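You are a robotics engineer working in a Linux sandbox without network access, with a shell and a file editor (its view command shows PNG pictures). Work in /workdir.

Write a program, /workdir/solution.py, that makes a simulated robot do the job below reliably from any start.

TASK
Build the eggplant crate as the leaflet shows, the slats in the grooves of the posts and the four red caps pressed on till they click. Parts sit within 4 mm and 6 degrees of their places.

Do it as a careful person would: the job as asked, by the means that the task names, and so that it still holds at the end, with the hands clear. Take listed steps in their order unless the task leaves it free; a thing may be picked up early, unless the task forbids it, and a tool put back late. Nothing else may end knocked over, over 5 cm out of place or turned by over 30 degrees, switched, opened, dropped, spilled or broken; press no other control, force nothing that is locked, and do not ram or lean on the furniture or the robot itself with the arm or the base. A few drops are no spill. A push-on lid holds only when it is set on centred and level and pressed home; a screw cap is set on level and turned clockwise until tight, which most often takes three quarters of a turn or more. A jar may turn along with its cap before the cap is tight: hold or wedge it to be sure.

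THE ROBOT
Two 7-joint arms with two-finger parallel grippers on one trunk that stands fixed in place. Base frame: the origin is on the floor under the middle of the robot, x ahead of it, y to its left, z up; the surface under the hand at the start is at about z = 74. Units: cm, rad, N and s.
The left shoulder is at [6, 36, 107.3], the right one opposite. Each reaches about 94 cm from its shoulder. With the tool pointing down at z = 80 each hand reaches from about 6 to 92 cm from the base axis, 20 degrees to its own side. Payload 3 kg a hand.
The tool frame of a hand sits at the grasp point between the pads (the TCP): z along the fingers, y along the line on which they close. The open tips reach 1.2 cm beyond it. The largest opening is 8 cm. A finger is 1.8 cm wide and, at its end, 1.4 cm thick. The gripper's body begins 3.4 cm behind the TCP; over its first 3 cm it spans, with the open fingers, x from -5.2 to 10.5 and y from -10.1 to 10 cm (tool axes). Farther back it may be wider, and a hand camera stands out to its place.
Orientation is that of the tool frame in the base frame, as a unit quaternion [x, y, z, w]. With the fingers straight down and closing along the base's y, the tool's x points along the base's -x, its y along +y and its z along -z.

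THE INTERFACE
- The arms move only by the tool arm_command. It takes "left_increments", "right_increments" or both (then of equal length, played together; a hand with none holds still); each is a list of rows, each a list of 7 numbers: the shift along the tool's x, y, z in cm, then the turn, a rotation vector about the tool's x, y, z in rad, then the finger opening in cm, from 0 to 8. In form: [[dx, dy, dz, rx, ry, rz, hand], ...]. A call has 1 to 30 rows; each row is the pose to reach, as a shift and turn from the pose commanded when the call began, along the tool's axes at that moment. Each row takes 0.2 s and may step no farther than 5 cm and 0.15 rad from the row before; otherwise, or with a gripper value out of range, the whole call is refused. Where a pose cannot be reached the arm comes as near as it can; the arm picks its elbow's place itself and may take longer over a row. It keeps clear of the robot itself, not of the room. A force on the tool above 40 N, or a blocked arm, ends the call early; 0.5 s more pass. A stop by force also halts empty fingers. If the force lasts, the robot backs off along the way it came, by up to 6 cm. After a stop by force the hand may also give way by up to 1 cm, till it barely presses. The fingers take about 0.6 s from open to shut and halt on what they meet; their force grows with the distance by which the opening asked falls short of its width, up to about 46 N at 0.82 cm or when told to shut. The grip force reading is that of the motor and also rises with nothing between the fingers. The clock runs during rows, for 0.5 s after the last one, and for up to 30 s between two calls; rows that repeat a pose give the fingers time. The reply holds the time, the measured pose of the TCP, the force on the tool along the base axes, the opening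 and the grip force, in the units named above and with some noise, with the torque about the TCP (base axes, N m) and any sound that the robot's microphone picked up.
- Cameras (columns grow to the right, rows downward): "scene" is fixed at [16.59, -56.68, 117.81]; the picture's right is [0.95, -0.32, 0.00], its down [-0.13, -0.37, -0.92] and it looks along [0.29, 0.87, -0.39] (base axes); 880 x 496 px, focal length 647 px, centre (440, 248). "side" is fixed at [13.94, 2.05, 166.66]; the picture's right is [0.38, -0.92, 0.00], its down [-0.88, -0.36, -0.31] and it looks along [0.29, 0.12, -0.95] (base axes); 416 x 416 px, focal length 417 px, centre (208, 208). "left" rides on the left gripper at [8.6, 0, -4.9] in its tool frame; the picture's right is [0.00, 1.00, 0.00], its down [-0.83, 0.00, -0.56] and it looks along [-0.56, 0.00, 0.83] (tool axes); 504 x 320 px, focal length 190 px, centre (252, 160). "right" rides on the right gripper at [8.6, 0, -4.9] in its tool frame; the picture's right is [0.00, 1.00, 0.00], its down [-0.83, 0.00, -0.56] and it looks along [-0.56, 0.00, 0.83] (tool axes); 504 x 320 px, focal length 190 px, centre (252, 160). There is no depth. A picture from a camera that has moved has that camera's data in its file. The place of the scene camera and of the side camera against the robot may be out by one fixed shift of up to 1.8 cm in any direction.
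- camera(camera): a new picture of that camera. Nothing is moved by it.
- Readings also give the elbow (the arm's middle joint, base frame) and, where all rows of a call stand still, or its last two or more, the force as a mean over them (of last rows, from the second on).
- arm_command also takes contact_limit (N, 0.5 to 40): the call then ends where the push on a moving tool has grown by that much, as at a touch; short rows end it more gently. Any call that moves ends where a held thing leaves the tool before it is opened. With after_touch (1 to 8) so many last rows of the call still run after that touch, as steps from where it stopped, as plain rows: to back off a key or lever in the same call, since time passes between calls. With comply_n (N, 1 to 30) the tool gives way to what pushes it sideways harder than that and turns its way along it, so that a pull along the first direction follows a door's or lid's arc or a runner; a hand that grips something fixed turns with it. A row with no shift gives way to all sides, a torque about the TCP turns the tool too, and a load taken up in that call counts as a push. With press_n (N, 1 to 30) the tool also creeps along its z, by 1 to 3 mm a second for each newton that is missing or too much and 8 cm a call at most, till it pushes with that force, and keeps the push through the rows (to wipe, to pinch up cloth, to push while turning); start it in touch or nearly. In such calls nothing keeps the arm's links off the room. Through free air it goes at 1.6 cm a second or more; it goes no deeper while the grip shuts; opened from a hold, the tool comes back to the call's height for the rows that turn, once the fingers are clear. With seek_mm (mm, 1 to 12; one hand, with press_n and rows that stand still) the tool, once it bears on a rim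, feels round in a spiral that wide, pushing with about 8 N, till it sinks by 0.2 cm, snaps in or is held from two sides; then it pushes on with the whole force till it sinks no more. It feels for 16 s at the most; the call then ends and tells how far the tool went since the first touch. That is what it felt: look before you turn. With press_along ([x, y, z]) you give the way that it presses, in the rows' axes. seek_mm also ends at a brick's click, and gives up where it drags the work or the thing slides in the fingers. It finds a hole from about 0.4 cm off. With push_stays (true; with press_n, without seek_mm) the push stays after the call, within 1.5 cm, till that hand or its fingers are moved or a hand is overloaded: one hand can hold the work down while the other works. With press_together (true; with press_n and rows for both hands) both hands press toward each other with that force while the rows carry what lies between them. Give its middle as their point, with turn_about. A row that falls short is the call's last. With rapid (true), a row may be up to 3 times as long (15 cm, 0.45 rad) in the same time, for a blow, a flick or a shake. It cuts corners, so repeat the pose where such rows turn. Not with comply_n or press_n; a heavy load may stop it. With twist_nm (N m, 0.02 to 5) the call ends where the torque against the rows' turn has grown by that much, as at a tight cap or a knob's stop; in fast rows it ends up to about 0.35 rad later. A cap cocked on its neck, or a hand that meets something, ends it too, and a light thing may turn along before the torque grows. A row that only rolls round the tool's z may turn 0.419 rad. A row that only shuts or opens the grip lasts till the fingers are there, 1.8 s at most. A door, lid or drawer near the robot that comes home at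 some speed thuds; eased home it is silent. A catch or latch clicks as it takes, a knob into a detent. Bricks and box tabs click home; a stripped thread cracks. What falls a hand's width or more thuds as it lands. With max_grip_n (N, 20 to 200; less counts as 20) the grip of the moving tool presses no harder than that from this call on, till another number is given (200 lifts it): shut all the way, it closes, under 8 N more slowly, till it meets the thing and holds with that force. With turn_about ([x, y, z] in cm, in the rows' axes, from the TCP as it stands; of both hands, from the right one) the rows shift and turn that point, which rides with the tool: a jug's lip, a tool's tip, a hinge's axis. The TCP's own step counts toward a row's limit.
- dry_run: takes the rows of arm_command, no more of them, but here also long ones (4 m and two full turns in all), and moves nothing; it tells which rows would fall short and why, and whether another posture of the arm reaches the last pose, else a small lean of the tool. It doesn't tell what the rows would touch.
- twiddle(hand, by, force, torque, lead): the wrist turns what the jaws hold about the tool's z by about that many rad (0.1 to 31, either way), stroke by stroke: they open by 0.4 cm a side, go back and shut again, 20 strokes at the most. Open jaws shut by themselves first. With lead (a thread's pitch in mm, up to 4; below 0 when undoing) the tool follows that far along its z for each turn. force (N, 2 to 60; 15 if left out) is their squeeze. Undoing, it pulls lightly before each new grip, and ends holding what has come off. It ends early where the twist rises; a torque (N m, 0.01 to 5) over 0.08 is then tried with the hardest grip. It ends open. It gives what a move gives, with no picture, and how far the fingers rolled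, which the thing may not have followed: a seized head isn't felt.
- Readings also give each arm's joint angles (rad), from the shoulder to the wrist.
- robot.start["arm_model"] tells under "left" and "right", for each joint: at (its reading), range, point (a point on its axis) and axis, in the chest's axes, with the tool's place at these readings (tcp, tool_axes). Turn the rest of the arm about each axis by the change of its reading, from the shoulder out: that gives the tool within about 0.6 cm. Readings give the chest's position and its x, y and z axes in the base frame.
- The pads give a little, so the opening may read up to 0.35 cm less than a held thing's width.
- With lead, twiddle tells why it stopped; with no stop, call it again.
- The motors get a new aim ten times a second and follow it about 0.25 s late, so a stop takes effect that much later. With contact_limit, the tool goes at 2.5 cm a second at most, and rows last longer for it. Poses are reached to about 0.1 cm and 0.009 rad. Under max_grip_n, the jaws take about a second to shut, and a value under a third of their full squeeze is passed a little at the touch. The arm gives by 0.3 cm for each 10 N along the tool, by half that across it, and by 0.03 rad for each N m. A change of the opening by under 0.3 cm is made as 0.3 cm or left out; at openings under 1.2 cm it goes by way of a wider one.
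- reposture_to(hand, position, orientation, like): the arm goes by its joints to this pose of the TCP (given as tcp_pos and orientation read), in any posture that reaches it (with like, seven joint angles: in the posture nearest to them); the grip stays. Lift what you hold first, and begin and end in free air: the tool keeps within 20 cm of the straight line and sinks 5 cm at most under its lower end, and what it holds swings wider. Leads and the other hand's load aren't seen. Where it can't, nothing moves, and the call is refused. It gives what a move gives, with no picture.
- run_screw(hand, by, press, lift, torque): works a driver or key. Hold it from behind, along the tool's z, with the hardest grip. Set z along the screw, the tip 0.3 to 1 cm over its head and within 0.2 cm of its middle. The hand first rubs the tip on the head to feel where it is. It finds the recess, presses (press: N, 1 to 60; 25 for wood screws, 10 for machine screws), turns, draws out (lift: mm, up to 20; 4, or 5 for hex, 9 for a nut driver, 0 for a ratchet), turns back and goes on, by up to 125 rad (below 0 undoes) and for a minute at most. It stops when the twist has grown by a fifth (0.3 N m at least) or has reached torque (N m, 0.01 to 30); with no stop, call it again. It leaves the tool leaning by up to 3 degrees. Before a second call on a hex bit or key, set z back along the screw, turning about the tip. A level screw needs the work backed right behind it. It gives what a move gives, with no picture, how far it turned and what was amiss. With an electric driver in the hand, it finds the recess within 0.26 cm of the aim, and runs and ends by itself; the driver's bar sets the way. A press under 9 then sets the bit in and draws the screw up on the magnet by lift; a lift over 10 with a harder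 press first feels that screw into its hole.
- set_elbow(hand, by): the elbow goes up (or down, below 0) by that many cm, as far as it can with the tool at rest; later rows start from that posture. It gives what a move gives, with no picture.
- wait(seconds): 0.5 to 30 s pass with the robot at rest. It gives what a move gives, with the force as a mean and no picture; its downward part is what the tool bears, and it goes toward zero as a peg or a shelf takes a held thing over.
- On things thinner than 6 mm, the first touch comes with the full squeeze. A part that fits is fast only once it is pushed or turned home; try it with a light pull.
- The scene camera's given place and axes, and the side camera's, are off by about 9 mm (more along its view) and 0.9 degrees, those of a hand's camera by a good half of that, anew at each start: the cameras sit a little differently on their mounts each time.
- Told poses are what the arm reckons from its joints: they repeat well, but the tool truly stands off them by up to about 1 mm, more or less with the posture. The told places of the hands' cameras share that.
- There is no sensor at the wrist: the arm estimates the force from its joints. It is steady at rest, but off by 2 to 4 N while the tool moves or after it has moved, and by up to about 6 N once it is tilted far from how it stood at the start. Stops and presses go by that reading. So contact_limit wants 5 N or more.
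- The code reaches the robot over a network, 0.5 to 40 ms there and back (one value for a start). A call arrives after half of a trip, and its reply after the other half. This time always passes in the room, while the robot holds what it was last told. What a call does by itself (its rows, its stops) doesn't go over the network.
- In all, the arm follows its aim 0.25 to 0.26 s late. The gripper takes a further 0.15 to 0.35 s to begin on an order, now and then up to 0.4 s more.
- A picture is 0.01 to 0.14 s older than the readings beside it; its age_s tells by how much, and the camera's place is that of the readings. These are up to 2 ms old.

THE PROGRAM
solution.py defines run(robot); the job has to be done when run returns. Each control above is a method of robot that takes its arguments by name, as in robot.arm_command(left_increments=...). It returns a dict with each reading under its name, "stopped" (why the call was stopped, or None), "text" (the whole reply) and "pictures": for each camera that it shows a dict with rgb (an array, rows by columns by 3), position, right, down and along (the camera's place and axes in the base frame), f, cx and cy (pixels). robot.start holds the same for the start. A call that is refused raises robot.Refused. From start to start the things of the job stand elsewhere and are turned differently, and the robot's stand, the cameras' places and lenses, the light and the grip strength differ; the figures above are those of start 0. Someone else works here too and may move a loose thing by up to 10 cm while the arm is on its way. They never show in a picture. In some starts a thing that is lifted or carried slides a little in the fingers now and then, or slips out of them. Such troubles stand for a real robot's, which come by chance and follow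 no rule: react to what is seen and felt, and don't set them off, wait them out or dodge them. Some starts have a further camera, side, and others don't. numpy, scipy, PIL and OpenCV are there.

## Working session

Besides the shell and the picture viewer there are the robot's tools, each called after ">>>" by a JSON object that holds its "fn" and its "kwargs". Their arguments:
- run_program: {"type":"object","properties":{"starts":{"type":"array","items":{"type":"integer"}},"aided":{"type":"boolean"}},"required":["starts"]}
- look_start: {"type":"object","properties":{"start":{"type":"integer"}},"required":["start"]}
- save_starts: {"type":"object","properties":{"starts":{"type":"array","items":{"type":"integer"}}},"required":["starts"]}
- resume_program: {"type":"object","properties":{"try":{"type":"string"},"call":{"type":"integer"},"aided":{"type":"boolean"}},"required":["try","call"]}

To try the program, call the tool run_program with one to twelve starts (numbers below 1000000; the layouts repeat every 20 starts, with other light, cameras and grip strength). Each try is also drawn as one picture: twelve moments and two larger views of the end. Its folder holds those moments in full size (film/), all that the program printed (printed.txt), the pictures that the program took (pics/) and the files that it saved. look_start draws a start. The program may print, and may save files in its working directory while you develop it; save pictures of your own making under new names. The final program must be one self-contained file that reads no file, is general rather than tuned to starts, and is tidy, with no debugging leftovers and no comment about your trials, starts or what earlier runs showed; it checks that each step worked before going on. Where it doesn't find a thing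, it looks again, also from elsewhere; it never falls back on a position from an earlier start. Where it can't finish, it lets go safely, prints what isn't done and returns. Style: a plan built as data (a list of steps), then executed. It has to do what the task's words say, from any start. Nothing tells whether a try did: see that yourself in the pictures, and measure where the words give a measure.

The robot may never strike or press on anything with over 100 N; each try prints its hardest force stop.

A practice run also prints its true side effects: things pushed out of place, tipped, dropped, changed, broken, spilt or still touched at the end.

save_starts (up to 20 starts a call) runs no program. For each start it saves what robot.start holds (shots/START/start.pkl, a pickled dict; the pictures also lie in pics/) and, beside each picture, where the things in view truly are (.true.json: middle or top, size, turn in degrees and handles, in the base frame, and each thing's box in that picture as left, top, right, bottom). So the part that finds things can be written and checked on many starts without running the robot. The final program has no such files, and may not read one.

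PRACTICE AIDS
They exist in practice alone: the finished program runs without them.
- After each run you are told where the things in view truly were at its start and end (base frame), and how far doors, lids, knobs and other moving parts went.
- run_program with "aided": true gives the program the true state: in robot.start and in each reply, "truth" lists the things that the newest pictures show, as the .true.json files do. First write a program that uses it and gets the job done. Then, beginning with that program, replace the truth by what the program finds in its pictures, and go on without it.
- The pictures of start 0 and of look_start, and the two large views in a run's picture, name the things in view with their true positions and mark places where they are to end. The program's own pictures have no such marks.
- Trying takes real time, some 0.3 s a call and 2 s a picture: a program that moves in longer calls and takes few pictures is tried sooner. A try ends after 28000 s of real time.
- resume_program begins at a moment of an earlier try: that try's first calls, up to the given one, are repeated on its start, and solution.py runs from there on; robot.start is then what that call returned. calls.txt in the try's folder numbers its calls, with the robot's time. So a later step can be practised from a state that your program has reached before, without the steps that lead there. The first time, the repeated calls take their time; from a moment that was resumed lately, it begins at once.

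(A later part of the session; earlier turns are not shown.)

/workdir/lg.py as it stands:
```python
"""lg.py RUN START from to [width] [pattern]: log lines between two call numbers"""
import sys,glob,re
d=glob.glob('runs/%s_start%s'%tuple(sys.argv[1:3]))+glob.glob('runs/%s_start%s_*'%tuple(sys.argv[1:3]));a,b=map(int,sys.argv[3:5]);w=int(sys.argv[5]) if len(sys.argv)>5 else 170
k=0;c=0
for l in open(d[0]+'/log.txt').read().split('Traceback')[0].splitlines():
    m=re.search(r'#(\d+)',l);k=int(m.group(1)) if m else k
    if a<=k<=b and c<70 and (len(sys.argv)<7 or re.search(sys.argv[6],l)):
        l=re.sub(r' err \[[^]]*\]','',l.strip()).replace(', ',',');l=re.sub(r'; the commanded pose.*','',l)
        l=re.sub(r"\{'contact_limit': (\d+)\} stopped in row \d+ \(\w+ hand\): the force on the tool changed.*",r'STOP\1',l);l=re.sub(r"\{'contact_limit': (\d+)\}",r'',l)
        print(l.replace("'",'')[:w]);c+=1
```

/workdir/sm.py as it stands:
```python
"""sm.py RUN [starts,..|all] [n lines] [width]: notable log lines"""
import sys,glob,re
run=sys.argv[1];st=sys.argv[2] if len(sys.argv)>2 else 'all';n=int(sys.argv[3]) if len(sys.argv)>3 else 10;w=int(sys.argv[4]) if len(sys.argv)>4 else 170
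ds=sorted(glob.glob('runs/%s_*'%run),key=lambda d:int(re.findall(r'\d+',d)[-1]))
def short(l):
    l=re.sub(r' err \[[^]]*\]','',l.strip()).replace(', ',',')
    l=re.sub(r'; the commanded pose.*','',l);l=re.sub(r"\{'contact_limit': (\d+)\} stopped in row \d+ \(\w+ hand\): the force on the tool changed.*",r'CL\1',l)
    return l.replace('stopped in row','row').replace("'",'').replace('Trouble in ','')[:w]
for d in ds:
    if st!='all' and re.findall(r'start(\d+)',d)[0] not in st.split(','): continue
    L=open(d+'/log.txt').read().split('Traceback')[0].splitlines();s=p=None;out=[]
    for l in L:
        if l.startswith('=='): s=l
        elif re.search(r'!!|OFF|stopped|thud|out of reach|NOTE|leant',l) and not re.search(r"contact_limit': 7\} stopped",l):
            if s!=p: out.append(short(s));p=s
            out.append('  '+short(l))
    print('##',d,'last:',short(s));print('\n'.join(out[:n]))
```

>>> {"fn": "run_program", "kwargs": {"starts": [100,101,102,103,104,105,106,107,108,109,110,111], "aided": true}}

```text
start 100: the program ran to its end; ended at 837 s after 411 calls; force stops 0; side effects: none; picture: runs/027_start100/film.png
truly, at the start (base frame, cm): crate floor middle [54.3, 16.8, 75.6], turned -86.0 degrees; corner post middle [36.4, 22.7, 80.1], turned -92.0 degrees; corner post middle [36.2, 17.3, 80.1], turned -2.0 degrees; corner post middle [36.1, 11.9, 80.1], turned -92.0 degrees; corner post middle [35.9, 6.5, 80.1], turned 178.0 degrees; long slat middle [45.6, 43.6, 77.0], turned -13.0 degrees; short slat middle [39.7, -1.2, 77.0], turned -5.0 degrees; long slat middle [44.8, 40.3, 77.0], turned -13.0 degrees; short slat middle [39.4, -4.6, 77.0], turned -5.0 degrees; long slat middle [44.0, 36.9, 77.0], turned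 -13.0 degrees; short slat middle [39.1, -7.9, 77.0], turned -5.0 degrees; long slat middle [43.2, 33.6, 77.0], turned -13.0 degrees; short slat middle [38.8, -11.3, 77.0], turned -5.0 degrees; divider middle [38.5, -14.7, 78.9], turned -5.0 degrees; corner cap middle [29.8, 19.1, 75.2], turned -141.0 degrees; corner cap middle [29.7, 34.9, 74.8], turned -82.0 degrees
truly, at the end (base frame, cm): crate floor middle [54.3, 16.9, 75.6], turned -86.0 degrees; corner post middle [59.9, 26.8, 80.0], turned -176.0 degrees; corner post middle [48.6, 7.0, 80.0], turned 4.0 degrees; corner post middle [47.5, 26.0, 80.0], turned -86.0 degrees; corner post middle [61.1, 7.8, 80.0], turned 93.0 degrees; long slat middle [48.1, 16.5, 82.4], turned -86.0 degrees; short slat middle [54.8, 7.4, 78.0], turned 4.0 degrees; long slat middle [60.5, 17.4, 82.4], turned -86.0 degrees; short slat middle [53.6, 26.4, 78.0], turned 4.0 degrees; long slat middle [48.0, 16.5, 78.0], turned -87.0 degrees; short slat middle [54.8, 7.4, 82.4], turned 4.0 degrees; long slat middle [60.5, 17.3, 78.0], turned -87.0 degrees; short slat middle [53.6, 26.4, 82.4], turned 4.0 degrees; divider middle [54.2, 16.9, 79.9], turned 4.0 degrees; corner cap middle [48.6, 7.0, 85.6], turned -177.0 degrees; corner cap middle [59.9, 26.8, 85.6], turned -87.0 degrees
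time 1308

start 101: the program ran to its end; ended at 1241 s after 752 calls; force stops 0; side effects: none; picture: runs/027_start101/film.png
truly, at the start (base frame, cm): crate floor middle [51.1, 14.4, 75.6], turned -89.0 degrees; corner post middle [38.2, 23.8, 80.1], turned -96.0 degrees; corner post middle [37.6, 18.4, 80.1], turned -6.0 degrees; corner post middle [37.1, 13.0, 80.1], turned -96.0 degrees; corner post middle [36.5, 7.6, 80.1], turned 174.0 degrees; long slat middle [47.9, 45.3, 77.0], turned 11.0 degrees; short slat middle [46.8, -1.6, 77.0], turned -4.0 degrees; long slat middle [48.5, 41.9, 77.0], turned 11.0 degrees; short slat middle [46.5, -5.0, 77.0], turned -4.0 degrees; long slat middle [49.2, 38.6, 77.0], turned 11.0 degrees; short slat middle [46.3, -8.4, 77.0], turned -4.0 degrees; long slat middle [49.8, 35.2, 77.0], turned 11.0 degrees; short slat middle [46.0, -11.8, 77.0], turned -4.0 degrees; divider middle [45.8, -15.1, 78.9], turned -4.0 degrees; corner cap middle [33.8, 32.8, 74.8], turned 101.0 degrees; corner cap middle [29.5, 19.9, 75.2], turned -40.0 degrees
truly, at the end (base frame, cm): crate floor middle [50.9, 14.4, 75.6], turned -88.0 degrees; corner post middle [44.5, 23.7, 80.0], turned -89.0 degrees; corner post middle [45.0, 4.7, 80.0], turned 1.0 degrees; corner post middle [56.9, 24.0, 80.0], turned -178.0 degrees; corner post middle [57.4, 5.0, 80.0], turned 91.0 degrees; long slat middle [44.7, 14.2, 82.4], turned -88.0 degrees; short slat middle [51.2, 4.9, 78.0], turned 1.0 degrees; long slat middle [57.2, 14.5, 82.4], turned -88.0 degrees; short slat middle [50.7, 23.9, 78.0], turned 2.0 degrees; long slat middle [44.7, 14.2, 78.0], turned -88.0 degrees; short slat middle [50.7, 23.8, 82.4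], turned -178.0 degrees; long slat middle [57.1, 14.5, 78.0], turned -88.0 degrees; short slat middle [51.2, 4.9, 82.4], turned -178.0 degrees; divider middle [50.9, 14.3, 79.9], turned 2.0 degrees; corner cap middle [44.5, 23.7, 85.6], turned 93.0 degrees; corner cap middle [45.0, 4.7, 85.6], turned 1.0 degrees
Mishap: the long slat slipped out of the fingers
Mishap: the long slat slipped out of the fingers
time 1707

start 102: the program ran to its end; ended at 1028 s after 512 calls; force stops 0; side effects: none; picture: runs/027_start102/film.png
truly, at the start (base frame, cm): crate floor middle [56.0, 22.1, 75.6], turned -88.0 degrees; corner post middle [41.9, 29.2, 80.1], turned -91.0 degrees; corner post middle [41.8, 23.8, 80.1], turned -1.0 degrees; corner post middle [41.7, 18.4, 80.1], turned -91.0 degrees; corner post middle [41.7, 13.0, 80.1], turned 179.0 degrees; long slat middle [53.7, 50.9, 77.0], turned -4.0 degrees; short slat middle [49.1, 6.7, 77.0], turned 4.0 degrees; long slat middle [53.5, 47.5, 77.0], turned -4.0 degrees; short slat middle [49.3, 3.3, 77.0], turned 4.0 degrees; long slat middle [53.3, 44.1, 77.0], turned -4.0 degrees; short slat middle [49.6, -0.1, 77.0], turned 4.0 degrees; long slat middle [53.1, 40.7, 77.0], turned -4.0 degrees; short slat middle [49.8, -3.5, 77.0], turned 4.0 degrees; divider middle [50.0, -6.9, 78.9], turned 4.0 degrees; corner cap middle [34.3, 7.7, 74.8], turned -97.0 degrees; corner cap middle [36.2, 2.4, 74.8], turned 95.0 degrees
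truly, at the end (base frame, cm): crate floor middle [56.3, 22.0, 75.6], turned -89.0 degrees; corner post middle [49.9, 31.3, 80.0], turned -87.0 degrees; corner post middle [62.8, 12.7, 80.0], turned 92.0 degrees; corner post middle [50.4, 12.3, 80.0], turned 1.0 degrees; corner post middle [62.3, 31.7, 80.0], turned -179.0 degrees; long slat middle [50.2, 21.8, 82.4], turned -89.0 degrees; short slat middle [56.7, 12.5, 78.0], turned 1.0 degrees; long slat middle [62.5, 22.1, 82.4], turned -89.0 degrees; short slat middle [56.2, 31.5, 78.0], turned 1.0 degrees; long slat middle [50.2, 21.8, 78.0], turned -89.0 degrees; short slat middle [56.7, 12.5, 82.4], turned 2.0 degrees; long slat middle [62.5, 22.1, 78.0], turned -89.0 degrees; short slat middle [56.2, 31.5, 82.4], turned 1.0 degrees; divider middle [56.4, 22.0, 79.9], turned 2.0 degrees; corner cap middle [62.3, 31.7, 85.6], turned -89.0 degrees; corner cap middle [50.4, 12.3, 85.6], turned 91.0 degrees
Mishap: the long slat slipped out of the fingers
time 1435

start 103: the program ran to its end; ended at 2450 s after 1500 calls; force stops 1, the hardest at 46 N; side effects: none; picture: runs/027_start103/film.png
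truly, at the start (base frame, cm): crate floor middle [58.2, 21.5, 75.6], turned -87.0 degrees; corner post middle [42.0, 29.8, 80.1], turned -79.0 degrees; corner post middle [43.0, 24.5, 80.1], turned 11.0 degrees; corner post middle [44.0, 19.2, 80.1], turned -79.0 degrees; corner post middle [45.0, 13.9, 80.1], turned -169.0 degrees; long slat middle [49.4, 50.7, 77.0], turned 23.0 degrees; short slat middle [49.4, 4.4, 77.0], turned 9.0 degrees; long slat middle [50.8, 47.6, 77.0], turned 23.0 degrees; short slat middle [50.0, 1.0, 77.0], turned 9.0 degrees; long slat middle [52.1, 44.5, 77.0], turned 23.0 degrees; short slat middle [50.5, -2.3, 77.0], turned 9.0 degrees; long slat middle [53.4, 41.3, 77.0], turned 23.0 degrees; short slat middle [51.1, -5.7, 77.0], turned 9.0 degrees; divider middle [51.6, -9.0, 78.9], turned 9.0 degrees; corner cap middle [36.3, 39.9, 74.8], turned 145.0 degrees; corner cap middle [39.1, -2.5, 74.8], turned -55.0 degrees
truly, at the end (base frame, cm): crate floor middle [58.2, 21.4, 75.6], turned -87.0 degrees; corner post middle [51.4, 30.5, 80.0], turned -87.0 degrees; corner post middle [52.5, 11.5, 80.0], turned 3.0 degrees; corner post middle [68.9, 38.0, 75.4], turned -150.0 degrees; corner post middle [64.9, 12.2, 80.0], turned 93.0 degrees; long slat middle [52.0, 20.9, 82.4], turned -87.0 degrees; short slat middle [58.7, 11.9, 78.0], turned 3.0 degrees; long slat middle [64.7, 22.4, 82.4], turned -89.0 degrees; short slat middle [58.0, 31.8, 78.0], turned 13.0 degrees; long slat middle [64.7, 22.6, 78.0], turned -89.0 degrees; short slat middle [58.7, 11.9, 82.4], turned 3.0 degrees; long slat middle [51.9, 20.9, 78.0], turned -86.0 degrees; short slat middle [57.8, 31.8, 82.4], turned 13.0 degrees; divider middle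 [58.1, 21.3, 79.9], turned 3.0 degrees; corner cap middle [64.9, 12.2, 85.6], turned 93.0 degrees; corner cap middle [41.4, -7.6, 74.8], turned -50.0 degrees
Mishap: the hand has no room to set the cap in
Mishap: the cap is not where it was
Mishap: the cap is not where it was
Mishap: the cap is not where it was
Mishap: the cap is not where it was
Mishap: the cap is not where it was
Mishap: the cap is not where it was
Mishap: the cap is not where it was
Mishap: the cap is not where it was
Mishap: the cap is not where it was
Mishap: the cap is not where it was
Mishap: the left hand has no free way
Mishap: the cap is not where it was
Mishap: the cap is not where it was
Mishap: the cap is not where it was
Mishap: the cap does not sit right
Mishap: the left hand stopped on its way
Mishap: the cap does not stay put in the fingers
Not done: cap, cap
time 2924

start 104: the program ran to its end; ended at 943 s after 457 calls; force stops 0; side effects: none; picture: runs/027_start104/film.png
truly, at the start (base frame, cm): crate floor middle [51.0, 14.3, 75.6], turned -92.0 degrees; corner post middle [36.9, 22.4, 80.1], turned -88.0 degrees; corner post middle [37.1, 17.0, 80.1], turned 2.0 degrees; corner post middle [37.2, 11.6, 80.1], turned -88.0 degrees; corner post middle [37.4, 6.2, 80.1], turned -178.0 degrees; long slat middle [53.8, 41.7, 77.0], turned -16.0 degrees; short slat middle [54.2, -4.8, 77.0], turned -6.0 degrees; long slat middle [52.8, 38.5, 77.0], turned -16.0 degrees; short slat middle [53.8, -8.2, 77.0], turned -6.0 degrees; long slat middle [51.9, 35.2, 77.0], turned -16.0 degrees; short slat middle [53.5, -11.6, 77.0], turned -6.0 degrees; long slat middle [50.9, 31.9, 77.0], turned -16.0 degrees; short slat middle [53.1, -14.9, 77.0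], turned -6.0 degrees; divider middle [52.7, -18.3, 78.9], turned -6.0 degrees; corner cap middle [36.4, 43.7, 74.8], turned 88.0 degrees; corner cap middle [37.1, 36.9, 74.8], turned -112.0 degrees
truly, at the end (base frame, cm): crate floor middle [51.4, 14.2, 75.6], turned -92.0 degrees; corner post middle [57.2, 4.4, 80.0], turned 88.0 degrees; corner post middle [44.8, 4.9, 80.0], turned -2.0 degrees; corner post middle [45.5, 23.9, 80.0], turned -92.0 degrees; corner post middle [58.0, 23.4, 80.0], turned 178.0 degrees; long slat middle [45.2, 14.3, 82.4], turned -92.0 degrees; short slat middle [51.7, 23.7, 78.0], turned -2.0 degrees; long slat middle [57.6, 13.9, 82.4], turned -92.0 degrees; short slat middle [51.1, 4.7, 78.0], turned -2.0 degrees; long slat middle [57.6, 13.9, 78.0], turned -92.0 degrees; short slat middle [51.6, 23.7, 82.4], turned -3.0 degrees; long slat middle [45.2, 14.3, 78.0], turned -92.0 degrees; short slat middle [51.1, 4.6, 82.4], turned -2.0 degrees; divider middle [51.4, 14.2, 79.9], turned -3.0 degrees; corner cap middle [57.2, 4.4, 85.6], turned 88.0 degrees; corner cap middle [44.8, 4.9, 85.6], turned -92.0 degrees
time 1453

start 105: the program ran to its end; ended at 1374 s after 811 calls; force stops 0; side effects: none; picture: runs/027_start105/film.png
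truly, at the start (base frame, cm): crate floor middle [53.1, 20.0, 75.6], turned -88.0 degrees; corner post middle [40.2, 28.4, 80.1], turned -90.0 degrees; corner post middle [40.2, 23.0, 80.1], turned 0.0 degrees; corner post middle [40.3, 17.6, 80.1], turned -90.0 degrees; corner post middle [40.3, 12.2, 80.1], turned -180.0 degrees; long slat middle [51.1, 50.0, 77.0], turned 8.0 degrees; short slat middle [54.3, 4.7, 77.0], turned 1.0 degrees; long slat middle [51.6, 46.6, 77.0], turned 8.0 degrees; short slat middle [54.4, 1.3, 77.0], turned 1.0 degrees; long slat middle [52.0, 43.2, 77.0], turned 8.0 degrees; short slat middle [54.4, -2.1, 77.0], turned 1.0 degrees; long slat middle [52.5, 39.9, 77.0], turned 8.0 degrees; short slat middle [54.5, -5.5, 77.0], turned 1.0 degrees; divider middle [54.5, -8.9, 78.9], turned 1.0 degrees; corner cap middle [32.7, 22.6, 75.2], turned 94.0 degrees; corner cap middle [38.2, 48.7, 74.8], turned -164.0 degrees
truly, at the end (base frame, cm): crate floor middle [53.2, 20.0, 75.6], turned -88.0 degrees; corner post middle [59.6, 10.7, 80.0], turned 92.0 degrees; corner post middle [47.2, 10.3, 80.0], turned 1.0 degrees; corner post middle [46.7, 29.3, 80.0], turned -88.0 degrees; corner post middle [59.1, 29.6, 80.0], turned -179.0 degrees; long slat middle [59.4, 20.1, 82.4], turned -88.0 degrees; short slat middle [53.0, 29.4, 78.0], turned 1.0 degrees; long slat middle [47.0, 19.9, 82.4], turned -88.0 degrees; short slat middle [53.5, 10.5, 78.0], turned 2.0 degrees; long slat middle [59.4, 20.2, 78.0], turned -88.0 degrees; short slat middle [53.5, 10.5, 82.4], turned -178.0 degrees; long slat middle [47.0, 19.9, 78.0], turned -88.0 degrees; short slat middle [53.0, 29.5, 82.4], turned -179.0 degrees; divider middle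 [53.3, 20.0, 79.9], turned 2.0 degrees; corner cap middle [47.2, 10.3, 85.6], turned 91.0 degrees; corner cap middle [38.2, 48.7, 74.8], turned -164.0 degrees
Mishap: the left hand has no free way
Mishap: the left hand has no free way
Mishap: the left hand has no free way
Mishap: the left hand has no free way
Mishap: the left hand has no free way
Mishap: the left hand has no free way
Mishap: the left hand has no free way
Mishap: the left hand has no free way
Mishap: the left hand has no free way
Mishap: the left hand has no free way
Not done: cap
time 1823

start 106: the program ran to its end; ended at 921 s after 451 calls; force stops 0; side effects: none; picture: runs/027_start106/film.png
truly, at the start (base frame, cm): crate floor middle [53.4, 14.7, 75.6], turned -84.0 degrees; corner post middle [38.0, 23.9, 80.1], turned -93.0 degrees; corner post middle [37.7, 18.5, 80.1], turned -3.0 degrees; corner post middle [37.5, 13.1, 80.1], turned -93.0 degrees; corner post middle [37.2, 7.7, 80.1], turned 177.0 degrees; long slat middle [50.8, 44.9, 77.0], turned -8.0 degrees; short slat middle [48.3, -4.7, 77.0], turned 25.0 degrees; long slat middle [50.3, 41.5, 77.0], turned -8.0 degrees; short slat middle [49.7, -7.7, 77.0], turned 25.0 degrees; long slat middle [49.9, 38.2, 77.0], turned -8.0 degrees; short slat middle [51.2, -10.8, 77.0], turned 25.0 degrees; long slat middle [49.4, 34.8, 77.0], turned -8.0 degrees; short slat middle [52.7, -13.9, 77.0], turned 25.0 degrees; divider middle [54.1, -16.9, 78.9], turned 25.0 degrees; corner cap middle [33.6, 36.0, 74.8], turned 34.0 degrees; corner cap middle [29.0, 14.7, 75.1], turned -6.0 degrees
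truly, at the end (base frame, cm): crate floor middle [53.6, 14.6, 75.6], turned -84.0 degrees; corner post middle [46.4, 23.4, 80.0], turned -83.0 degrees; corner post middle [48.4, 4.5, 80.0], turned 5.0 degrees; corner post middle [58.7, 24.8, 80.0], turned -174.0 degrees; corner post middle [60.8, 5.9, 80.0], turned 96.0 degrees; long slat middle [47.4, 13.9, 82.4], turned -84.0 degrees; short slat middle [54.6, 5.2, 78.0], turned 6.0 degrees; long slat middle [59.8, 15.4, 78.0], turned -84.0 degrees; short slat middle [52.6, 24.2, 78.0], turned 6.0 degrees; long slat middle [47.4, 13.9, 78.0], turned -84.0 degrees; short slat middle [54.6, 5.2, 82.4], turned 7.0 degrees; long slat middle [59.7, 15.4, 82.4], turned -84.0 degrees; short slat middle [52.5, 24.1, 82.4], turned 6.0 degrees; divider middle [53.6, 14.6, 79.9], turned 6.0 degrees; corner cap middle [58.7, 24.8, 85.6], turned 6.0 degrees; corner cap middle [46.4, 23.4, 85.6], turned 8.0 degrees
time 1397

start 107: the program ran to its end; ended at 1649 s after 807 calls; force stops 0; side effects: none; picture: runs/027_start107/film.png
truly, at the start (base frame, cm): crate floor middle [52.2, 19.3, 75.6], turned 178.0 degrees; corner post middle [36.5, 23.8, 80.1], turned -90.0 degrees; corner post middle [36.5, 18.4, 80.1], turned 0.0 degrees; corner post middle [36.5, 13.0, 80.1], turned -90.0 degrees; corner post middle [36.5, 7.6, 80.1], turned -180.0 degrees; long slat middle [43.8, 42.1, 77.0], turned -1.0 degrees; short slat middle [51.4, -2.0, 77.0], turned -2.0 degrees; long slat middle [43.7, 38.7, 77.0], turned -1.0 degrees; short slat middle [51.3, -5.4, 77.0], turned -2.0 degrees; long slat middle [43.7, 35.3, 77.0], turned -1.0 degrees; short slat middle [51.2, -8.8, 77.0], turned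 -2.0 degrees; long slat middle [43.7, 31.9, 77.0], turned -1.0 degrees; short slat middle [51.1, -12.2, 77.0], turned -2.0 degrees; divider middle [51.0, -15.6, 78.9], turned -2.0 degrees; corner cap middle [32.5, 48.1, 74.8], turned -174.0 degrees; corner cap middle [30.7, 34.7, 74.8], turned -12.0 degrees
truly, at the end (base frame, cm): crate floor middle [52.3, 19.1, 75.6], turned 179.0 degrees; corner post middle [43.0, 25.5, 80.0], turned -92.0 degrees; corner post middle [62.0, 25.1, 80.0], turned 179.0 degrees; corner post middle [42.7, 13.1, 80.0], turned -2.0 degrees; corner post middle [61.7, 12.7, 80.0], turned 89.0 degrees; long slat middle [52.1, 12.8, 78.0], turned -1.0 degrees; short slat middle [42.8, 19.2, 78.0], turned -91.0 degrees; long slat middle [52.5, 25.2, 78.0], turned -1.0 degrees; short slat middle [61.8, 18.8, 78.0], turned -92.0 degrees; long slat middle [52.5, 25.2, 82.4], turned -1.0 degrees; short slat middle [42.8, 19.3, 82.4], turned -91.0 degrees; long slat middle [52.1, 12.8, 82.4], turned -1.0 degrees; short slat middle [61.8, 18.8, 82.4], turned -91.0 degrees; divider middle [52.3, 18.9, 79.9], turned 88.0 degrees; corner cap middle [27.3, 43.2, 74.8], turned -163.0 degrees; corner cap middle [61.7, 12.7, 85.6], turned 89.0 degrees
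Mishap: the cap is not where it was
Mishap: the cap is not where it was
Mishap: no cap can be brought to its place
Mishap: no cap can be brought to its place
Mishap: no cap can be brought to its place
Mishap: no cap can be brought to its place
Mishap: no cap can be brought to its place
Mishap: no cap can be brought to its place
Mishap: the cap is not where it was
Mishap: the cap is not where it was
Not done: cap
time 2017

start 108: the program ran to its end; ended at 936 s after 488 calls; force stops 0; side effects: none; picture: runs/027_start108/film.png
truly, at the start (base frame, cm): crate floor middle [72.6, 14.5, 75.6], turned -88.0 degrees; corner post middle [56.0, 23.9, 80.1], turned -94.0 degrees; corner post middle [55.7, 18.5, 80.1], turned -4.0 degrees; corner post middle [55.3, 13.1, 80.1], turned -94.0 degrees; corner post middle [55.0, 7.8, 80.1], turned 176.0 degrees; long slat middle [65.8, 41.4, 77.0], turned 1.0 degrees; short slat middle [74.8, -0.7, 77.0], turned -7.0 degrees; long slat middle [65.9, 38.0, 77.0], turned 1.0 degrees; short slat middle [74.4, -4.0, 77.0], turned -7.0 degrees; long slat middle [65.9, 34.6, 77.0], turned 1.0 degrees; short slat middle [74.0, -7.4, 77.0], turned -7.0 degrees; long slat middle [66.0, 31.2, 77.0], turned 1.0 degrees; short slat middle [73.6, -10.8, 77.0], turned -7.0 degrees; divider middle [73.2, -14.2, 78.9], turned -7.0 degrees; corner cap middle [76.6, 48.4, 74.8], turned -167.0 degrees; corner cap middle [50.5, 6.8, 75.2], turned 97.0 degrees
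truly, at the end (base frame, cm): crate floor middle [72.8, 14.6, 75.6], turned -88.0 degrees; corner post middle [66.3, 23.8, 80.0], turned -88.0 degrees; corner post middle [67.0, 4.8, 80.0], turned 2.0 degrees; corner post middle [78.7, 24.3, 80.0], turned -178.0 degrees; corner post middle [79.4, 5.3, 80.0], turned 92.0 degrees; long slat middle [79.0, 14.8, 78.0], turned -88.0 degrees; short slat middle [73.3, 5.1, 78.0], turned 2.0 degrees; long slat middle [66.7, 14.3, 78.0], turned -88.0 degrees; short slat middle [72.6, 24.1, 78.0], turned 2.0 degrees; long slat middle [66.7, 14.4, 82.4], turned -88.0 degrees; short slat middle [72.6, 24.1, 82.4], turned 2.0 degrees; long slat middle [79.1, 14.8, 82.4], turned -88.0 degrees; short slat middle [73.3, 5.1, 82.4], turned 2.0 degrees; divider middle [72.9, 14.6, 79.9], turned 2.0 degrees; corner cap middle [66.3, 23.8, 85.6], turned -178.0 degrees; corner cap middle [67.0, 4.8, 85.6], turned 91.0 degrees
time 1401

start 109: the program ran to its end; ended at 940 s after 467 calls; force stops 0; side effects: none; picture: runs/027_start109/film.png
truly, at the start (base frame, cm): crate floor middle [69.6, 24.8, 75.6], turned -97.0 degrees; corner post middle [52.1, 33.5, 80.1], turned -90.0 degrees; corner post middle [52.2, 28.1, 80.1], turned 0.0 degrees; corner post middle [52.2, 22.7, 80.1], turned -90.0 degrees; corner post middle [52.3, 17.3, 80.1], turned -180.0 degrees; long slat middle [60.0, 55.5, 77.0], turned 7.0 degrees; short slat middle [56.7, 9.7, 77.0], turned 0.0 degrees; long slat middle [60.4, 52.1, 77.0], turned 7.0 degrees; short slat middle [56.7, 6.3, 77.0], turned 0.0 degrees; long slat middle [60.8, 48.7, 77.0], turned 7.0 degrees; short slat middle [56.7, 2.9, 77.0], turned 0.0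 degrees; long slat middle [61.2, 45.4, 77.0], turned 7.0 degrees; short slat middle [56.7, -0.5, 77.0], turned 0.0 degrees; divider middle [56.7, -3.9, 78.9], turned 0.0 degrees; corner cap middle [44.6, 46.4, 74.8], turned 55.0 degrees; corner cap middle [45.1, 32.4, 75.2], turned 38.0 degrees
truly, at the end (base frame, cm): crate floor middle [69.8, 24.8, 75.6], turned -98.0 degrees; corner post middle [74.7, 14.5, 80.0], turned 82.0 degrees; corner post middle [62.4, 16.3, 80.0], turned -8.0 degrees; corner post middle [65.0, 35.1, 80.0], turned -98.0 degrees; corner post middle [77.3, 33.4, 80.0], turned 172.0 degrees; long slat middle [76.0, 23.9, 82.4], turned -98.0 degrees; short slat middle [71.2, 34.3, 78.0], turned -8.0 degrees; long slat middle [63.7, 25.7, 82.4], turned -98.0 degrees; short slat middle [68.6, 15.4, 78.0], turned -8.0 degrees; long slat middle [63.7, 25.8, 78.0], turned 82.0 degrees; short slat middle [68.6, 15.4, 82.4], turned -8.0 degrees; long slat middle [76.0, 23.9, 78.0], turned -98.0 degrees; short slat middle [71.2, 34.2, 82.4], turned -8.0 degrees; divider middle [69.9, 24.8, 79.9], turned -8.0 degrees; corner cap middle [77.3, 33.4, 85.6], turned 83.0 degrees; corner cap middle [62.4, 16.3, 85.6], turned 83.0 degrees
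time 1344

start 110: the program ran to its end; ended at 2000 s after 1288 calls; force stops 0; side effects: none; picture: runs/027_start110/film.png
truly, at the start (base frame, cm): crate floor middle [49.2, 14.4, 75.6], turned -86.0 degrees; corner post middle [36.8, 23.3, 80.1], turned -90.0 degrees; corner post middle [36.8, 17.9, 80.1], turned 0.0 degrees; corner post middle [36.8, 12.5, 80.1], turned -90.0 degrees; corner post middle [36.8, 7.1, 80.1], turned 180.0 degrees; long slat middle [46.6, 46.6, 77.0], turned 9.0 degrees; short slat middle [52.2, -3.5, 77.0], turned 32.0 degrees; long slat middle [47.1, 43.2, 77.0], turned 9.0 degrees; short slat middle [54.0, -6.4, 77.0], turned 32.0 degrees; long slat middle [47.7, 39.9, 77.0], turned 9.0 degrees; short slat middle [55.8, -9.3, 77.0], turned 32.0 degrees; long slat middle [48.2, 36.5, 77.0], turned 9.0 degrees; short slat middle [57.6, -12.2, 77.0], turned 32.0 degrees; divider middle [59.3, -15.1, 78.9], turned 32.0 degrees; corner cap middle [26.8, 13.8, 75.0], turned 45.0 degrees; corner cap middle [33.6, 43.1, 74.8], turned 85.0 degrees
truly, at the end (base frame, cm): crate floor middle [48.8, 15.1, 75.6], turned -95.0 degrees; corner post middle [43.4, 25.1, 80.0], turned -95.0 degrees; corner post middle [41.9, 6.1, 80.0], turned -5.0 degrees; corner post middle [55.9, 24.3, 81.4], turned 175.0 degrees; corner post middle [54.3, 5.2, 80.0], turned 85.0 degrees; long slat middle [42.6, 15.5, 82.4], turned -95.0 degrees; short slat middle [48.0, 5.7, 78.0], turned 176.0 degrees; long slat middle [55.1, 14.8, 83.1], turned -95.0 degrees; short slat middle [49.5, 24.7, 78.0], turned -4.0 degrees; long slat middle [42.6, 15.7, 78.0], turned -95.0 degrees; short slat middle [49.7, 24.7, 82.4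], turned -3.0 degrees; long slat middle [55.1, 14.7, 78.7], turned -95.0 degrees; short slat middle [48.0, 5.7, 82.4], turned -4.0 degrees; divider middle [48.9, 15.6, 79.9], turned -5.0 degrees; corner cap middle [41.9, 6.1, 85.6], turned 85.0 degrees; corner cap middle [55.8, 24.3, 87.0], turned 84.0 degrees
Mishap: the hand has no room to set the cap in
Mishap: no cap can be brought to its place
Mishap: the cap is not where it was
Mishap: the cap is not where it was
Mishap: the cap is not where it was
Mishap: no long slat can be brought to its place
Mishap: the cap is not where it was
Mishap: the cap is not where it was
Mishap: the fingers missed the cap
Mishap: no long slat can be brought to its place
Mishap: the long slat is jammed
Not done: long slat, cap
time 2534

start 111: the program ran to its end; ended at 1071 s after 532 calls; force stops 0; side effects: none; picture: runs/027_start111/film.png
truly, at the start (base frame, cm): crate floor middle [68.2, 20.1, 75.6], turned -98.0 degrees; corner post middle [54.2, 27.0, 80.1], turned -88.0 degrees; corner post middle [54.4, 21.6, 80.1], turned 2.0 degrees; corner post middle [54.6, 16.2, 80.1], turned -88.0 degrees; corner post middle [54.7, 10.8, 80.1], turned -178.0 degrees; long slat middle [64.9, 48.3, 77.0], turned 20.0 degrees; short slat middle [66.6, 0.9, 77.0], turned 20.0 degrees; long slat middle [66.0, 45.1, 77.0], turned 20.0 degrees; short slat middle [67.7, -2.3, 77.0], turned 20.0 degrees; long slat middle [67.2, 41.9, 77.0], turned 20.0 degrees; short slat middle [68.9, -5.4, 77.0], turned 20.0 degrees; long slat middle [68.3, 38.7, 77.0], turned 20.0 degrees; short slat middle [70.1, -8.6, 77.0], turned 20.0 degrees; divider middle [71.3, -11.8, 78.9], turned 20.0 degrees; corner cap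 middle [49.8, -5.4, 74.8], turned 35.0 degrees; corner cap middle [50.1, 33.8, 74.8], turned 18.0 degrees
truly, at the end (base frame, cm): crate floor middle [68.4, 20.3, 75.6], turned -98.0 degrees; corner post middle [63.6, 30.6, 80.0], turned -98.0 degrees; corner post middle [73.2, 10.0, 80.0], turned 82.0 degrees; corner post middle [61.0, 11.8, 80.0], turned -8.0 degrees; corner post middle [75.9, 28.8, 80.0], turned 172.0 degrees; long slat middle [62.3, 21.2, 82.4], turned -98.0 degrees; short slat middle [67.2, 10.9, 78.0], turned -8.0 degrees; long slat middle [74.6, 19.5, 78.0], turned -98.0 degrees; short slat middle [69.8, 29.8, 78.0], turned -8.0 degrees; long slat middle [62.3, 21.2, 78.0], turned -98.0 degrees; short slat middle [67.2, 10.8, 82.4], turned -8.0 degrees; long slat middle [74.6, 19.4, 82.4], turned 82.0 degrees; short slat middle [69.8, 29.7, 82.4], turned 172.0 degrees; divider middle [68.4, 20.2, 79.9], turned 172.0 degrees; corner cap middle [73.2, 10.0, 85.6], turned -8.0 degrees; corner cap middle [63.6, 30.6, 85.6], turned -8.0 degrees
Mishap: the post slipped out of the fingers
Mishap: the short slat slipped out of the fingers
time 1581
```

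```bash
cd /workdir; python sm.py 027 103,105,107,110 26 175 2>&1 | cut -c1-175
```

```text
## runs/027_start103 last: == clear_hands #1493 t 2918
== fit_part (cap,-1,-1) #376 t 1197
  NOTE   choose 2.0 table w3.1   cap (34.48 25.09 74.39|-13.7 -10.1 5.1) at [34,25,76,-13,4,20] put [68,45,76,0,0,30] open 4.4 8.2s
== take_stock #392 t 1247
  truth #415 OFF short slat [58.7,11.9,78.0] d[0.1,0.1,-4.4] tilt 0
  NOTE stock: missing [] astray []
  !! fit_part the hand has no room to set the cap in
== take_stock #478 t 1435
  NOTE stock: missing [] astray []
== take_stock #532 t 1542
  NOTE stock: missing [] astray []
== fit_part (cap,-1,-1) #597 t 1640
  !! fit_part the cap is not where it was
== take_stock #600 t 1645
  NOTE stock: missing [] astray []
== fit_part (cap,-1,-1) #902 t 1958
  truth #905 OFF corner cap [41.4,-7.6,74.8] d[2.3,-5.0,0.0] tilt 0
  !! fit_part the cap is not where it was
== take_stock #905 t 1963
  NOTE stock: missing [] astray []
== fit_part (cap,-1,-1) #928 t 1989
  !! fit_part the cap is not where it was
== take_stock #931 t 1998
  NOTE stock: missing [] astray []
== fit_part (cap,-1,-1) #954 t 2025
  !! fit_part the cap is not where it was
== take_stock #957 t 2032
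## runs/027_start105 last: == clear_hands #809 t 1820
== fit_part (cap,-1,-1) #504 t 1259
  NOTE   choose 1.7 table w3.1   cap (31.54 14.08 74.30|13.0 -10.0 -1.5) at [31,14,76,13,-4,20] put [36,-9,76,0,0,30] open 4.4 11.3s
== take_stock #520 t 1307
  NOTE stock: missing [] astray []
== fit_part (cap,1,1) #607 t 1511
  !! fit_part the left hand has no free way
== take_stock #611 t 1520
  NOTE stock: missing [] astray []
== fit_part (cap,1,1) #630 t 1544
  !! fit_part the left hand has no free way
== take_stock #633 t 1552
  NOTE stock: missing [] astray []
== fit_part (cap,1,1) #652 t 1579
  !! fit_part the left hand has no free way
== take_stock #655 t 1588
  NOTE stock: missing [] astray []
== fit_part (cap,1,1) #674 t 1614
  !! fit_part the left hand has no free way
== take_stock #677 t 1625
  NOTE stock: missing [] astray []
== fit_part (cap,1,1) #696 t 1650
  !! fit_part the left hand has no free way
== take_stock #699 t 1658
  NOTE stock: missing [] astray []
== fit_part (cap,1,1) #718 t 1683
  !! fit_part the left hand has no free way
## runs/027_start107 last: == clear_hands #804 t 2015
== fit_part (cap,-1,-1) #321 t 1009
  #337 l (42.55 13.07 86.46|-92.3 10.3 0.2) w 3.02 F [-0.9,-1.2,-0.4] ey 32 CL9
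== fit_part (cap,1,1) #384 t 1184
  NOTE   choose 8.1 table w3.1 rough shallow cap (32.45 48.04 74.00|6.2 -0.0 0.0) at [32,48,76,-76,39,10] put [31,-14,76,-90,40,0] open 4.4 1.8s
  truth #389 OFF corner cap [27.3,43.2,74.8] d[-5.1,-4.8,0.0] tilt 0
  !! fit_part the cap is not where it was
== take_stock #389 t 1195
  #390 l (32.33 47.87 86.49|-75.2 39.8 -0.0) w 4.25 F [-0.6,-0.4,-2.4] ey 42  the left forearm leant on something,up to 21 N | row 6 (left hand): the arm was blocked (forearm 
  NOTE stock: missing [] astray []
== fit_part (cap,1,1) #408 t 1233
  NOTE   choose 6.9 table w3.1 rough  cap (27.32 43.16 88.00|-73.6 -0.0 -0.0) at [27,43,89,-49,30,26] put [31,-14,75,-60,35,20] open 5.3 2.8s
  !! fit_part the cap is not where it was
== take_stock #411 t 1248
  truth #427 OFF corner post [61.7,12.7,80.0] d[-0.3,-12.3,0.1] tilt 0
  NOTE stock: missing [] astray [(cap,[74.1,18.9,80.9],107)]
== fit_part (cap,1,1) #463 t 1405
  NOTE choose: none [(cap,(74.75 19.23 81.13|-73.8 -35.5 110.8))]
== drag cap  #463 t 1417
  !! fit_part no cap can be brought to its place
== take_stock #463 t 1417
  NOTE stock: missing [] astray [(cap,[74.1,18.9,80.9],73)]
== fit_part (cap,1,1) #504 t 1477
  NOTE choose: none [(cap,(73.46 18.57 80.68|-73.9 -35.0 -69.5))]
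== drag cap  #504 t 1485
  !! fit_part no cap can be brought to its place
== take_stock #504 t 1486
## runs/027_start110 last: == clear_hands #1286 t 2531
== fit_part (cap,-1,-1) #386 t 1108
  !! fit_part the hand has no room to set the cap in
== take_stock #415 t 1181
  NOTE stock: missing [] astray []
== take_stock #438 t 1223
  NOTE stock: missing [cap] astray []
== fit_part (cap,1,1) #542 t 1476
  !! fit_part no cap can be brought to its place
== take_stock #542 t 1476
  NOTE stock: missing [] astray []
== fit_part (cap,1,1) #601 t 1562
  !! fit_part the cap is not where it was
== take_stock #628 t 1592
  NOTE stock: missing [] astray []
== fit_part (cap,1,1) #651 t 1630
  !! fit_part the cap is not where it was
== take_stock #654 t 1637
  NOTE stock: missing [] astray []
== fit_part (cap,1,1) #677 t 1671
  !! fit_part the cap is not where it was
== take_stock #680 t 1682
  NOTE stock: missing [long slat] astray []
== fit_part (long slat,-1,0) #715 t 1753
  !! fit_part no long slat can be brought to its place
== take_stock #715 t 1753
  truth #719 OFF long slat [55.6,14.9,78.0] d[-0.1,0.0,-4.4] tilt 0
```

```bash
cd /workdir && python lg.py 027 103 440 478 200 2>&1 | grep -v "^best \(long\|short\|div\)" | tail -28; echo; python lg.py 027 110 386 415 200 2>&1 | head -40
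```

```text
best cap (64.64 12.07 87.82|2.5 42.4 -0.0) d [-0.16 -0.00 0.04|-0.0 42.7 -0.0] 0.92
#450 r (41.97 -42.01 105.96|50.3 -10.1 -0.1) w 7.99 F [-0.99,0.36,-0.49] ey -50
#451 l (64.80 12.08 90.39|2.5 4.5 -0.0) w 3.02 F [-1.75,-0.42,1.58] ey 29
#455 swing left 4 [0.3,0.5,0.1] -> [-0.5,0.8,1.1] ey 42
#457 l (64.01 12.15 88.89|3.2 -38.1 0.2) w 3.02 F [-2.04,0.97,-1.36] ey 38
#459 r (69.42 -0.43 96.76|110.3 -35.0 0.1) w 7.99 F [-0.57,-0.21,-0.56] ey -18
fit #460 floor 14 v1 (58.13 21.38 74.02|93.0 -0.0 -0.1) d [0.01 0.05 -0.03|0.0 -0.0 0.2] sup 0.83 1607
fit #461 floor 14 v1 (58.13 21.38 74.02|93.0 -0.0 -0.1) d [-0.00 0.00 -0.00|0.0 -0.0 -0.0] sup 0.94 1132 lens [0.08 0.11 0.27|0.3 0.1 -0.3]
fit #461 post 1 v2 (64.84 12.21 75.83|92.9 -0.1 -0.1) d [0.00 0.00 0.00|0.0 -0.1 -0.5] sup 0.91 643
best cap (64.81 12.17 87.76|3.4 -0.3 0.1) d [-0.00 0.00 0.00|0.0 -0.1 -0.0] 0.62
best cap (65.21 12.20 87.83|3.4 0.5 0.1) d [0.39 0.00 0.07|-0.0 0.7 0.0] 0.88
best cap (65.19 12.20 87.83|3.4 0.4 0.0) d [0.38 0.00 0.06|-0.0 0.8 0.0] 0.87
!! Trouble in fit_part the hand has no room to set the cap in
== recover #461 t 1397
#462 l (63.96 12.12 91.90|3.2 -38.1 0.2) w 3.02 F [-1.38,0.11,0.67] ey 38
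#463 r (41.99 -42.05 106.03|50.0 -10.1 0.2) w 7.99 F [-0.54,-0.75,-0.1] ey -50
#465 l (35.93 -9.13 79.38|0.3 51.2 -0.0) w 3.02 F [-2.79,-2.0,-1.1] ey 32
#466 r (42.00 -42.00 106.05|50.0 -10.1 0.2) w 7.99 F [-1.11,-1.06,-0.97] ey -50
#470 swing right 4 [0.6,-0.8,-0.7] -> [1.0,-1.3,-1.0] ey -65
#472 r (35.68 -25.53 87.38|90.1 -34.6 -0.2) w 7.99 F [-0.65,-0.1,-0.61] ey -34
best cap (34.93 -9.15 77.76|-5.9 89.4 -6.2) d [0.40 -0.00 0.10|-0.0 -0.3 0.0] 0.54
best cap (34.81 -9.15 78.55|0.3 86.4 -0.1) d [-0.38 0.00 -0.02|-0.1 -3.3 0.1] 0.95
best cap (34.80 -9.15 78.56|0.8 86.4 0.4) d [-0.80 0.00 -0.12|-0.1 -3.0 0.1] 0.95
#475 l (35.88 -8.92 77.04|-0.5 54.5 -0.5) w 3.02 F [-1.6,-1.27,-0.47] ey 31
#476 l (35.85 -9.02 76.34|-0.6 55.0 0.1) w 3.02 F [-2.81,-2.12,2.99] ey 31 
#477 l (35.85 -9.02 76.35|-0.6 55.0 0.1) w 4.21 F [-2.41,-2.39,1.37] ey 31
#478 l (35.82 -9.04 82.29|-0.6 55.0 0.1) w 4.21 F [-0.97,-0.39,-0.48] ey 32
== take_stock #478 t 1435

fit #386 long rack 1 v1 (47.47 41.57 73.98|-171.2 0.1 -0.0) d [-0.04 -0.03 -0.02|-0.0 -0.0 0.1] sup 0.89 1110
== fit_part (cap,-1,-1) #386 t 1108
choose 1.2 (cap,-1,-1) w3.1   cap (38.21 -9.27 74.01|45.2 -0.0 0.0) at [38,-9,76,-45,4,4] put [56,5,86,-87,5,0] open 4.6 1.4s
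#388 l (38.22 -9.32 80.49|-44.7 4.9 -0.2) w 4.64 F [-1.82,0.65,-0.75] ey 18
best cap (38.25 -9.21 74.01|44.9 -0.0 0.0) d [0.07 0.01 0.00|0.0 -0.0 -0.2] 0.89
#390 l (38.21 -9.24 75.55|-45.2 5.0 0.4) w 4.64 F [-3.21,0.56,-0.51] ey 16 
#391 l (38.20 -9.24 75.55|-45.2 5.0 0.4) w 3.05 F [-3.2,0.56,-0.47] ey 16
#392 l (38.17 -9.26 78.00|-45.2 5.0 0.4) w 3.05 F [-1.72,0.81,-1.51] ey 17
#394 l (56.17 5.31 89.19|-87.1 5.2 0.1) w 3.05 F [-1.95,0.94,-0.04] ey 26
#396 r (34.72 -2.51 100.16|20.0 -35.0 -0.1) w 7.99 F [0.38,-0.55,-1.27] ey -47
fit #397 floor 14 v1 (49.37 14.44 74.01|93.4 0.0 -0.0) d [-0.00 -0.02 0.01|-0.0 0.0 0.0] sup 0.84 2985
fit #398 floor 14 v1 (49.37 14.44 74.01|93.4 0.0 -0.0) d [-0.00 -0.00 0.00|0.0 0.0 0.0] sup 0.89 1632 lens [0.14 -0.03 -0.58|0.5 0.0 -0.4]
fit #398 post 1 v2 (56.16 5.34 75.82|92.9 0.1 0.0) d [-0.01 -0.01 0.00|0.0 -0.0 0.2] sup 0.86 309
best cap (56.26 5.39 87.70|3.0 -0.0 0.3) d [0.01 0.04 0.04|0.1 0.0 0.0] 0.64
best cap (56.25 5.59 88.23|3.0 0.0 41.8) d [0.01 0.24 0.57|41.6 0.0 -0.0] 0.85
best cap (56.25 5.56 88.21|3.0 -0.0 41.8) d [0.00 0.18 0.52|41.5 -0.0 -0.0] 0.85
#399 r (41.93 -42.06 105.92|50.0 -10.2 -0.1) w 7.99 F [-0.76,0.06,1.48] ey -66
#401 l (56.15 5.82 88.56|-87.1 -36.5 0.1) w 3.05 F [-2.42,0.7,-1.18] ey 32
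#403 r (40.27 2.50 97.76|9.9 -35.2 0.0) w 7.99 F [0.65,-0.42,-1.07] ey -35
fit #404 floor 14 v1 (49.36 14.47 74.01|93.5 0.0 -0.1) d [0.03 0.00 0.00|-0.0 0.0 0.1] sup 0.77 2042
fit #405 floor 14 v1 (49.36 14.47 74.01|93.5 0.0 -0.1) d [-0.00 -0.00 0.00|0.0 -0.0 0.0] sup 0.86 2416 lens [0.18 -0.04 -0.56|0.4 0.0 -0.4]
fit #405 post 1 v2 (56.18 5.37 75.82|93.3 0.0 0.0) d [-0.01 -0.01 0.00|0.0 -0.0 0.2] sup 0.83 495
best cap (56.26 5.31 87.71|3.1 -0.1 0.1) d [-0.00 -0.04 0.01|0.0 -0.0 -0.0] 0.74
best cap (56.27 5.27 87.70|3.1 -0.1 0.6) d [-0.00 -0.08 -0.00|0.4 -0.0 0.0] 0.74
best cap (56.26 5.30 87.71|3.1 -0.1 0.2) d [-0.00 -0.00 0.00|0.0 -0.0 -0.0] 0.75
!! Trouble in fit_part the hand has no room to set the cap in
== recover #405 t 1157
#406 l (56.11 5.79 91.55|-87.1 -36.5 0.1) w 3.05 F [-3.0,0.95,-2.34] ey 32
#407 r (41.94 -42.02 106.03|49.8 -10.3 -0.1) w 7.99 F [-2.78,0.16,0.07] ey -66
#409 l (31.05 -13.66 78.73|-89.9 53.3 0.2) w 3.05 F [-1.79,0.91,-0.82] ey 7
best cap (31.12 -12.74 78.21|0.0 -0.1 89.9) d [0.00 0.05 -0.01|-0.0 0.1 0.1] 0.88
#412 l (30.92 -13.68 76.84|-89.9 53.3 0.2) w 3.05 F [-1.72,0.93,-1.91] ey 7
#413 l (31.02 -13.57 76.12|-90.2 53.7 -0.2) w 3.05 F [-2.52,2.51,2.53] ey 7 
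#414 l (31.02 -13.57 76.13|-90.4 53.6 -0.4) w 4.24 F [-1.8,1.18,-1.87] ey 7
#415 l (31.07 -13.55 81.96|-90.4 53.6 -0.4) w 4.24 F [-2.59,1.92,-1.21] ey 8
== take_stock #415 t 1181
```

```bash
cd /workdir && python lg.py 027 105 607 612 200 2>&1 | tail -12; python lg.py 027 105 630 633 200 2>&1 | tail -8; echo; python lg.py 027 107 384 393 260 2>&1 | tail -14
```

```text
fit #607 floor 16 v1 (53.16 19.98 74.00|-88.3 -0.1 -0.1) d [0.00 -0.00 -0.00|0.0 0.0 0.0] sup 0.84 1091 lens [0.26 0.64 -0.46|-0.4 0.2 -0.2]
best cap (47.27 10.28 84.79|0.6 -0.1 1.1) d [0.02 -0.04 0.06|1.2 -0.2 -0.1] 0.92
best cap (47.26 10.30 84.73|0.6 0.0 -0.1) d [0.01 -0.02 0.00|0.0 0.0 -0.0] 0.83
== fit_part (cap,1,1) #607 t 1511
choose 9.1 (cap,1,1) w3.1   cap (38.15 48.63 74.00|15.7 -0.0 0.0) at [38,49,76,-156,18,-41] put [60,11,86,-89,45,1] open 4.9 0.1s
#608 r (41.93 -41.94 105.91|49.9 -10.1 -0.0) w 8.0 F [-0.29,1.06,-1.06] ey -35
#610 l (53.00 17.99 104.02|-45.1 9.9 -0.3) w 4.94 F [0.53,-3.02,0.39] ey 33
#611 swing left 1 [0.3,-0.0,0.1] -> [0.3,-0.0,0.1] ey 33
!! Trouble in fit_part the left hand has no free way
== recover #611 t 1520
== take_stock #611 t 1520
#612 l (53.00 17.99 104.02|-45.1 9.9 -0.3) w 4.94 F [0.62,-3.18,0.13] ey 33
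== restore_racks #630 t 1544
== fit_part (cap,1,1) #630 t 1544
choose 17.1 (cap,1,1) w3.1   cap (38.15 48.63 74.00|15.7 -0.0 0.0) at [38,49,76,-156,18,-41] put [60,11,86,-89,45,1] open 4.9 0.1s
#632 l (52.98 17.99 103.98|-45.0 10.2 0.3) w 4.9 F [-1.98,-0.98,0.8] ey 33
#633 swing left 1 [0.3,-0.0,0.1] -> [0.3,-0.0,0.1] ey 33
!! Trouble in fit_part the left hand has no free way
== recover #633 t 1552
== take_stock #633 t 1552

best cap (61.69 12.64 84.71|89.5 -0.1 -0.0) d [-0.00 -0.02 0.00|0.0 -0.0 0.2] 0.87
== fit_part (cap,1,1) #384 t 1184
choose: none []
NOTE   choose 8.1 table w3.1 rough shallow cap (32.45 48.04 74.00|6.2 -0.0 0.0) at [32,48,76,-76,39,10] put [31,-14,76,-90,40,0] open 4.4 1.8s
#385 r (42.04 -42.03 105.89|50.0 -10.2 -0.3) w 7.99 F [-0.96,-0.68,0.06] ey -24
#388 l (32.32 47.86 81.12|-75.2 39.8 -0.0) w 4.25 F [-0.84,-0.32,-1.67] ey 36
truth #389 OFF corner cap [27.3,43.2,74.8] d[-5.1,-4.8,0.0] tilt 0
best cap (32.56 47.46 74.00|5.4 -0.0 0.0) d [0.05 -0.59 0.00|0.0 0.0 -0.8] 0.11
!! Trouble in fit_part the cap is not where it was
== recover #389 t 1195
== take_stock #389 t 1195
#390 l (32.33 47.87 86.49|-75.2 39.8 -0.0) w 4.25 F [-0.6,-0.4,-2.4] ey 42  the left forearm leant on something,up to 21 N | stopped in row 6 (left hand): the arm was blocked (forearm on something outside)
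#391 l (32.31 47.87 86.48|-75.2 39.8 -0.0) w 7.99 F [-0.57,-0.49,-2.3] ey 42
#393 swing left 6 [0.6,-0.2,-0.7] -> [-0.5,-0.2,0.4] ey 34
```

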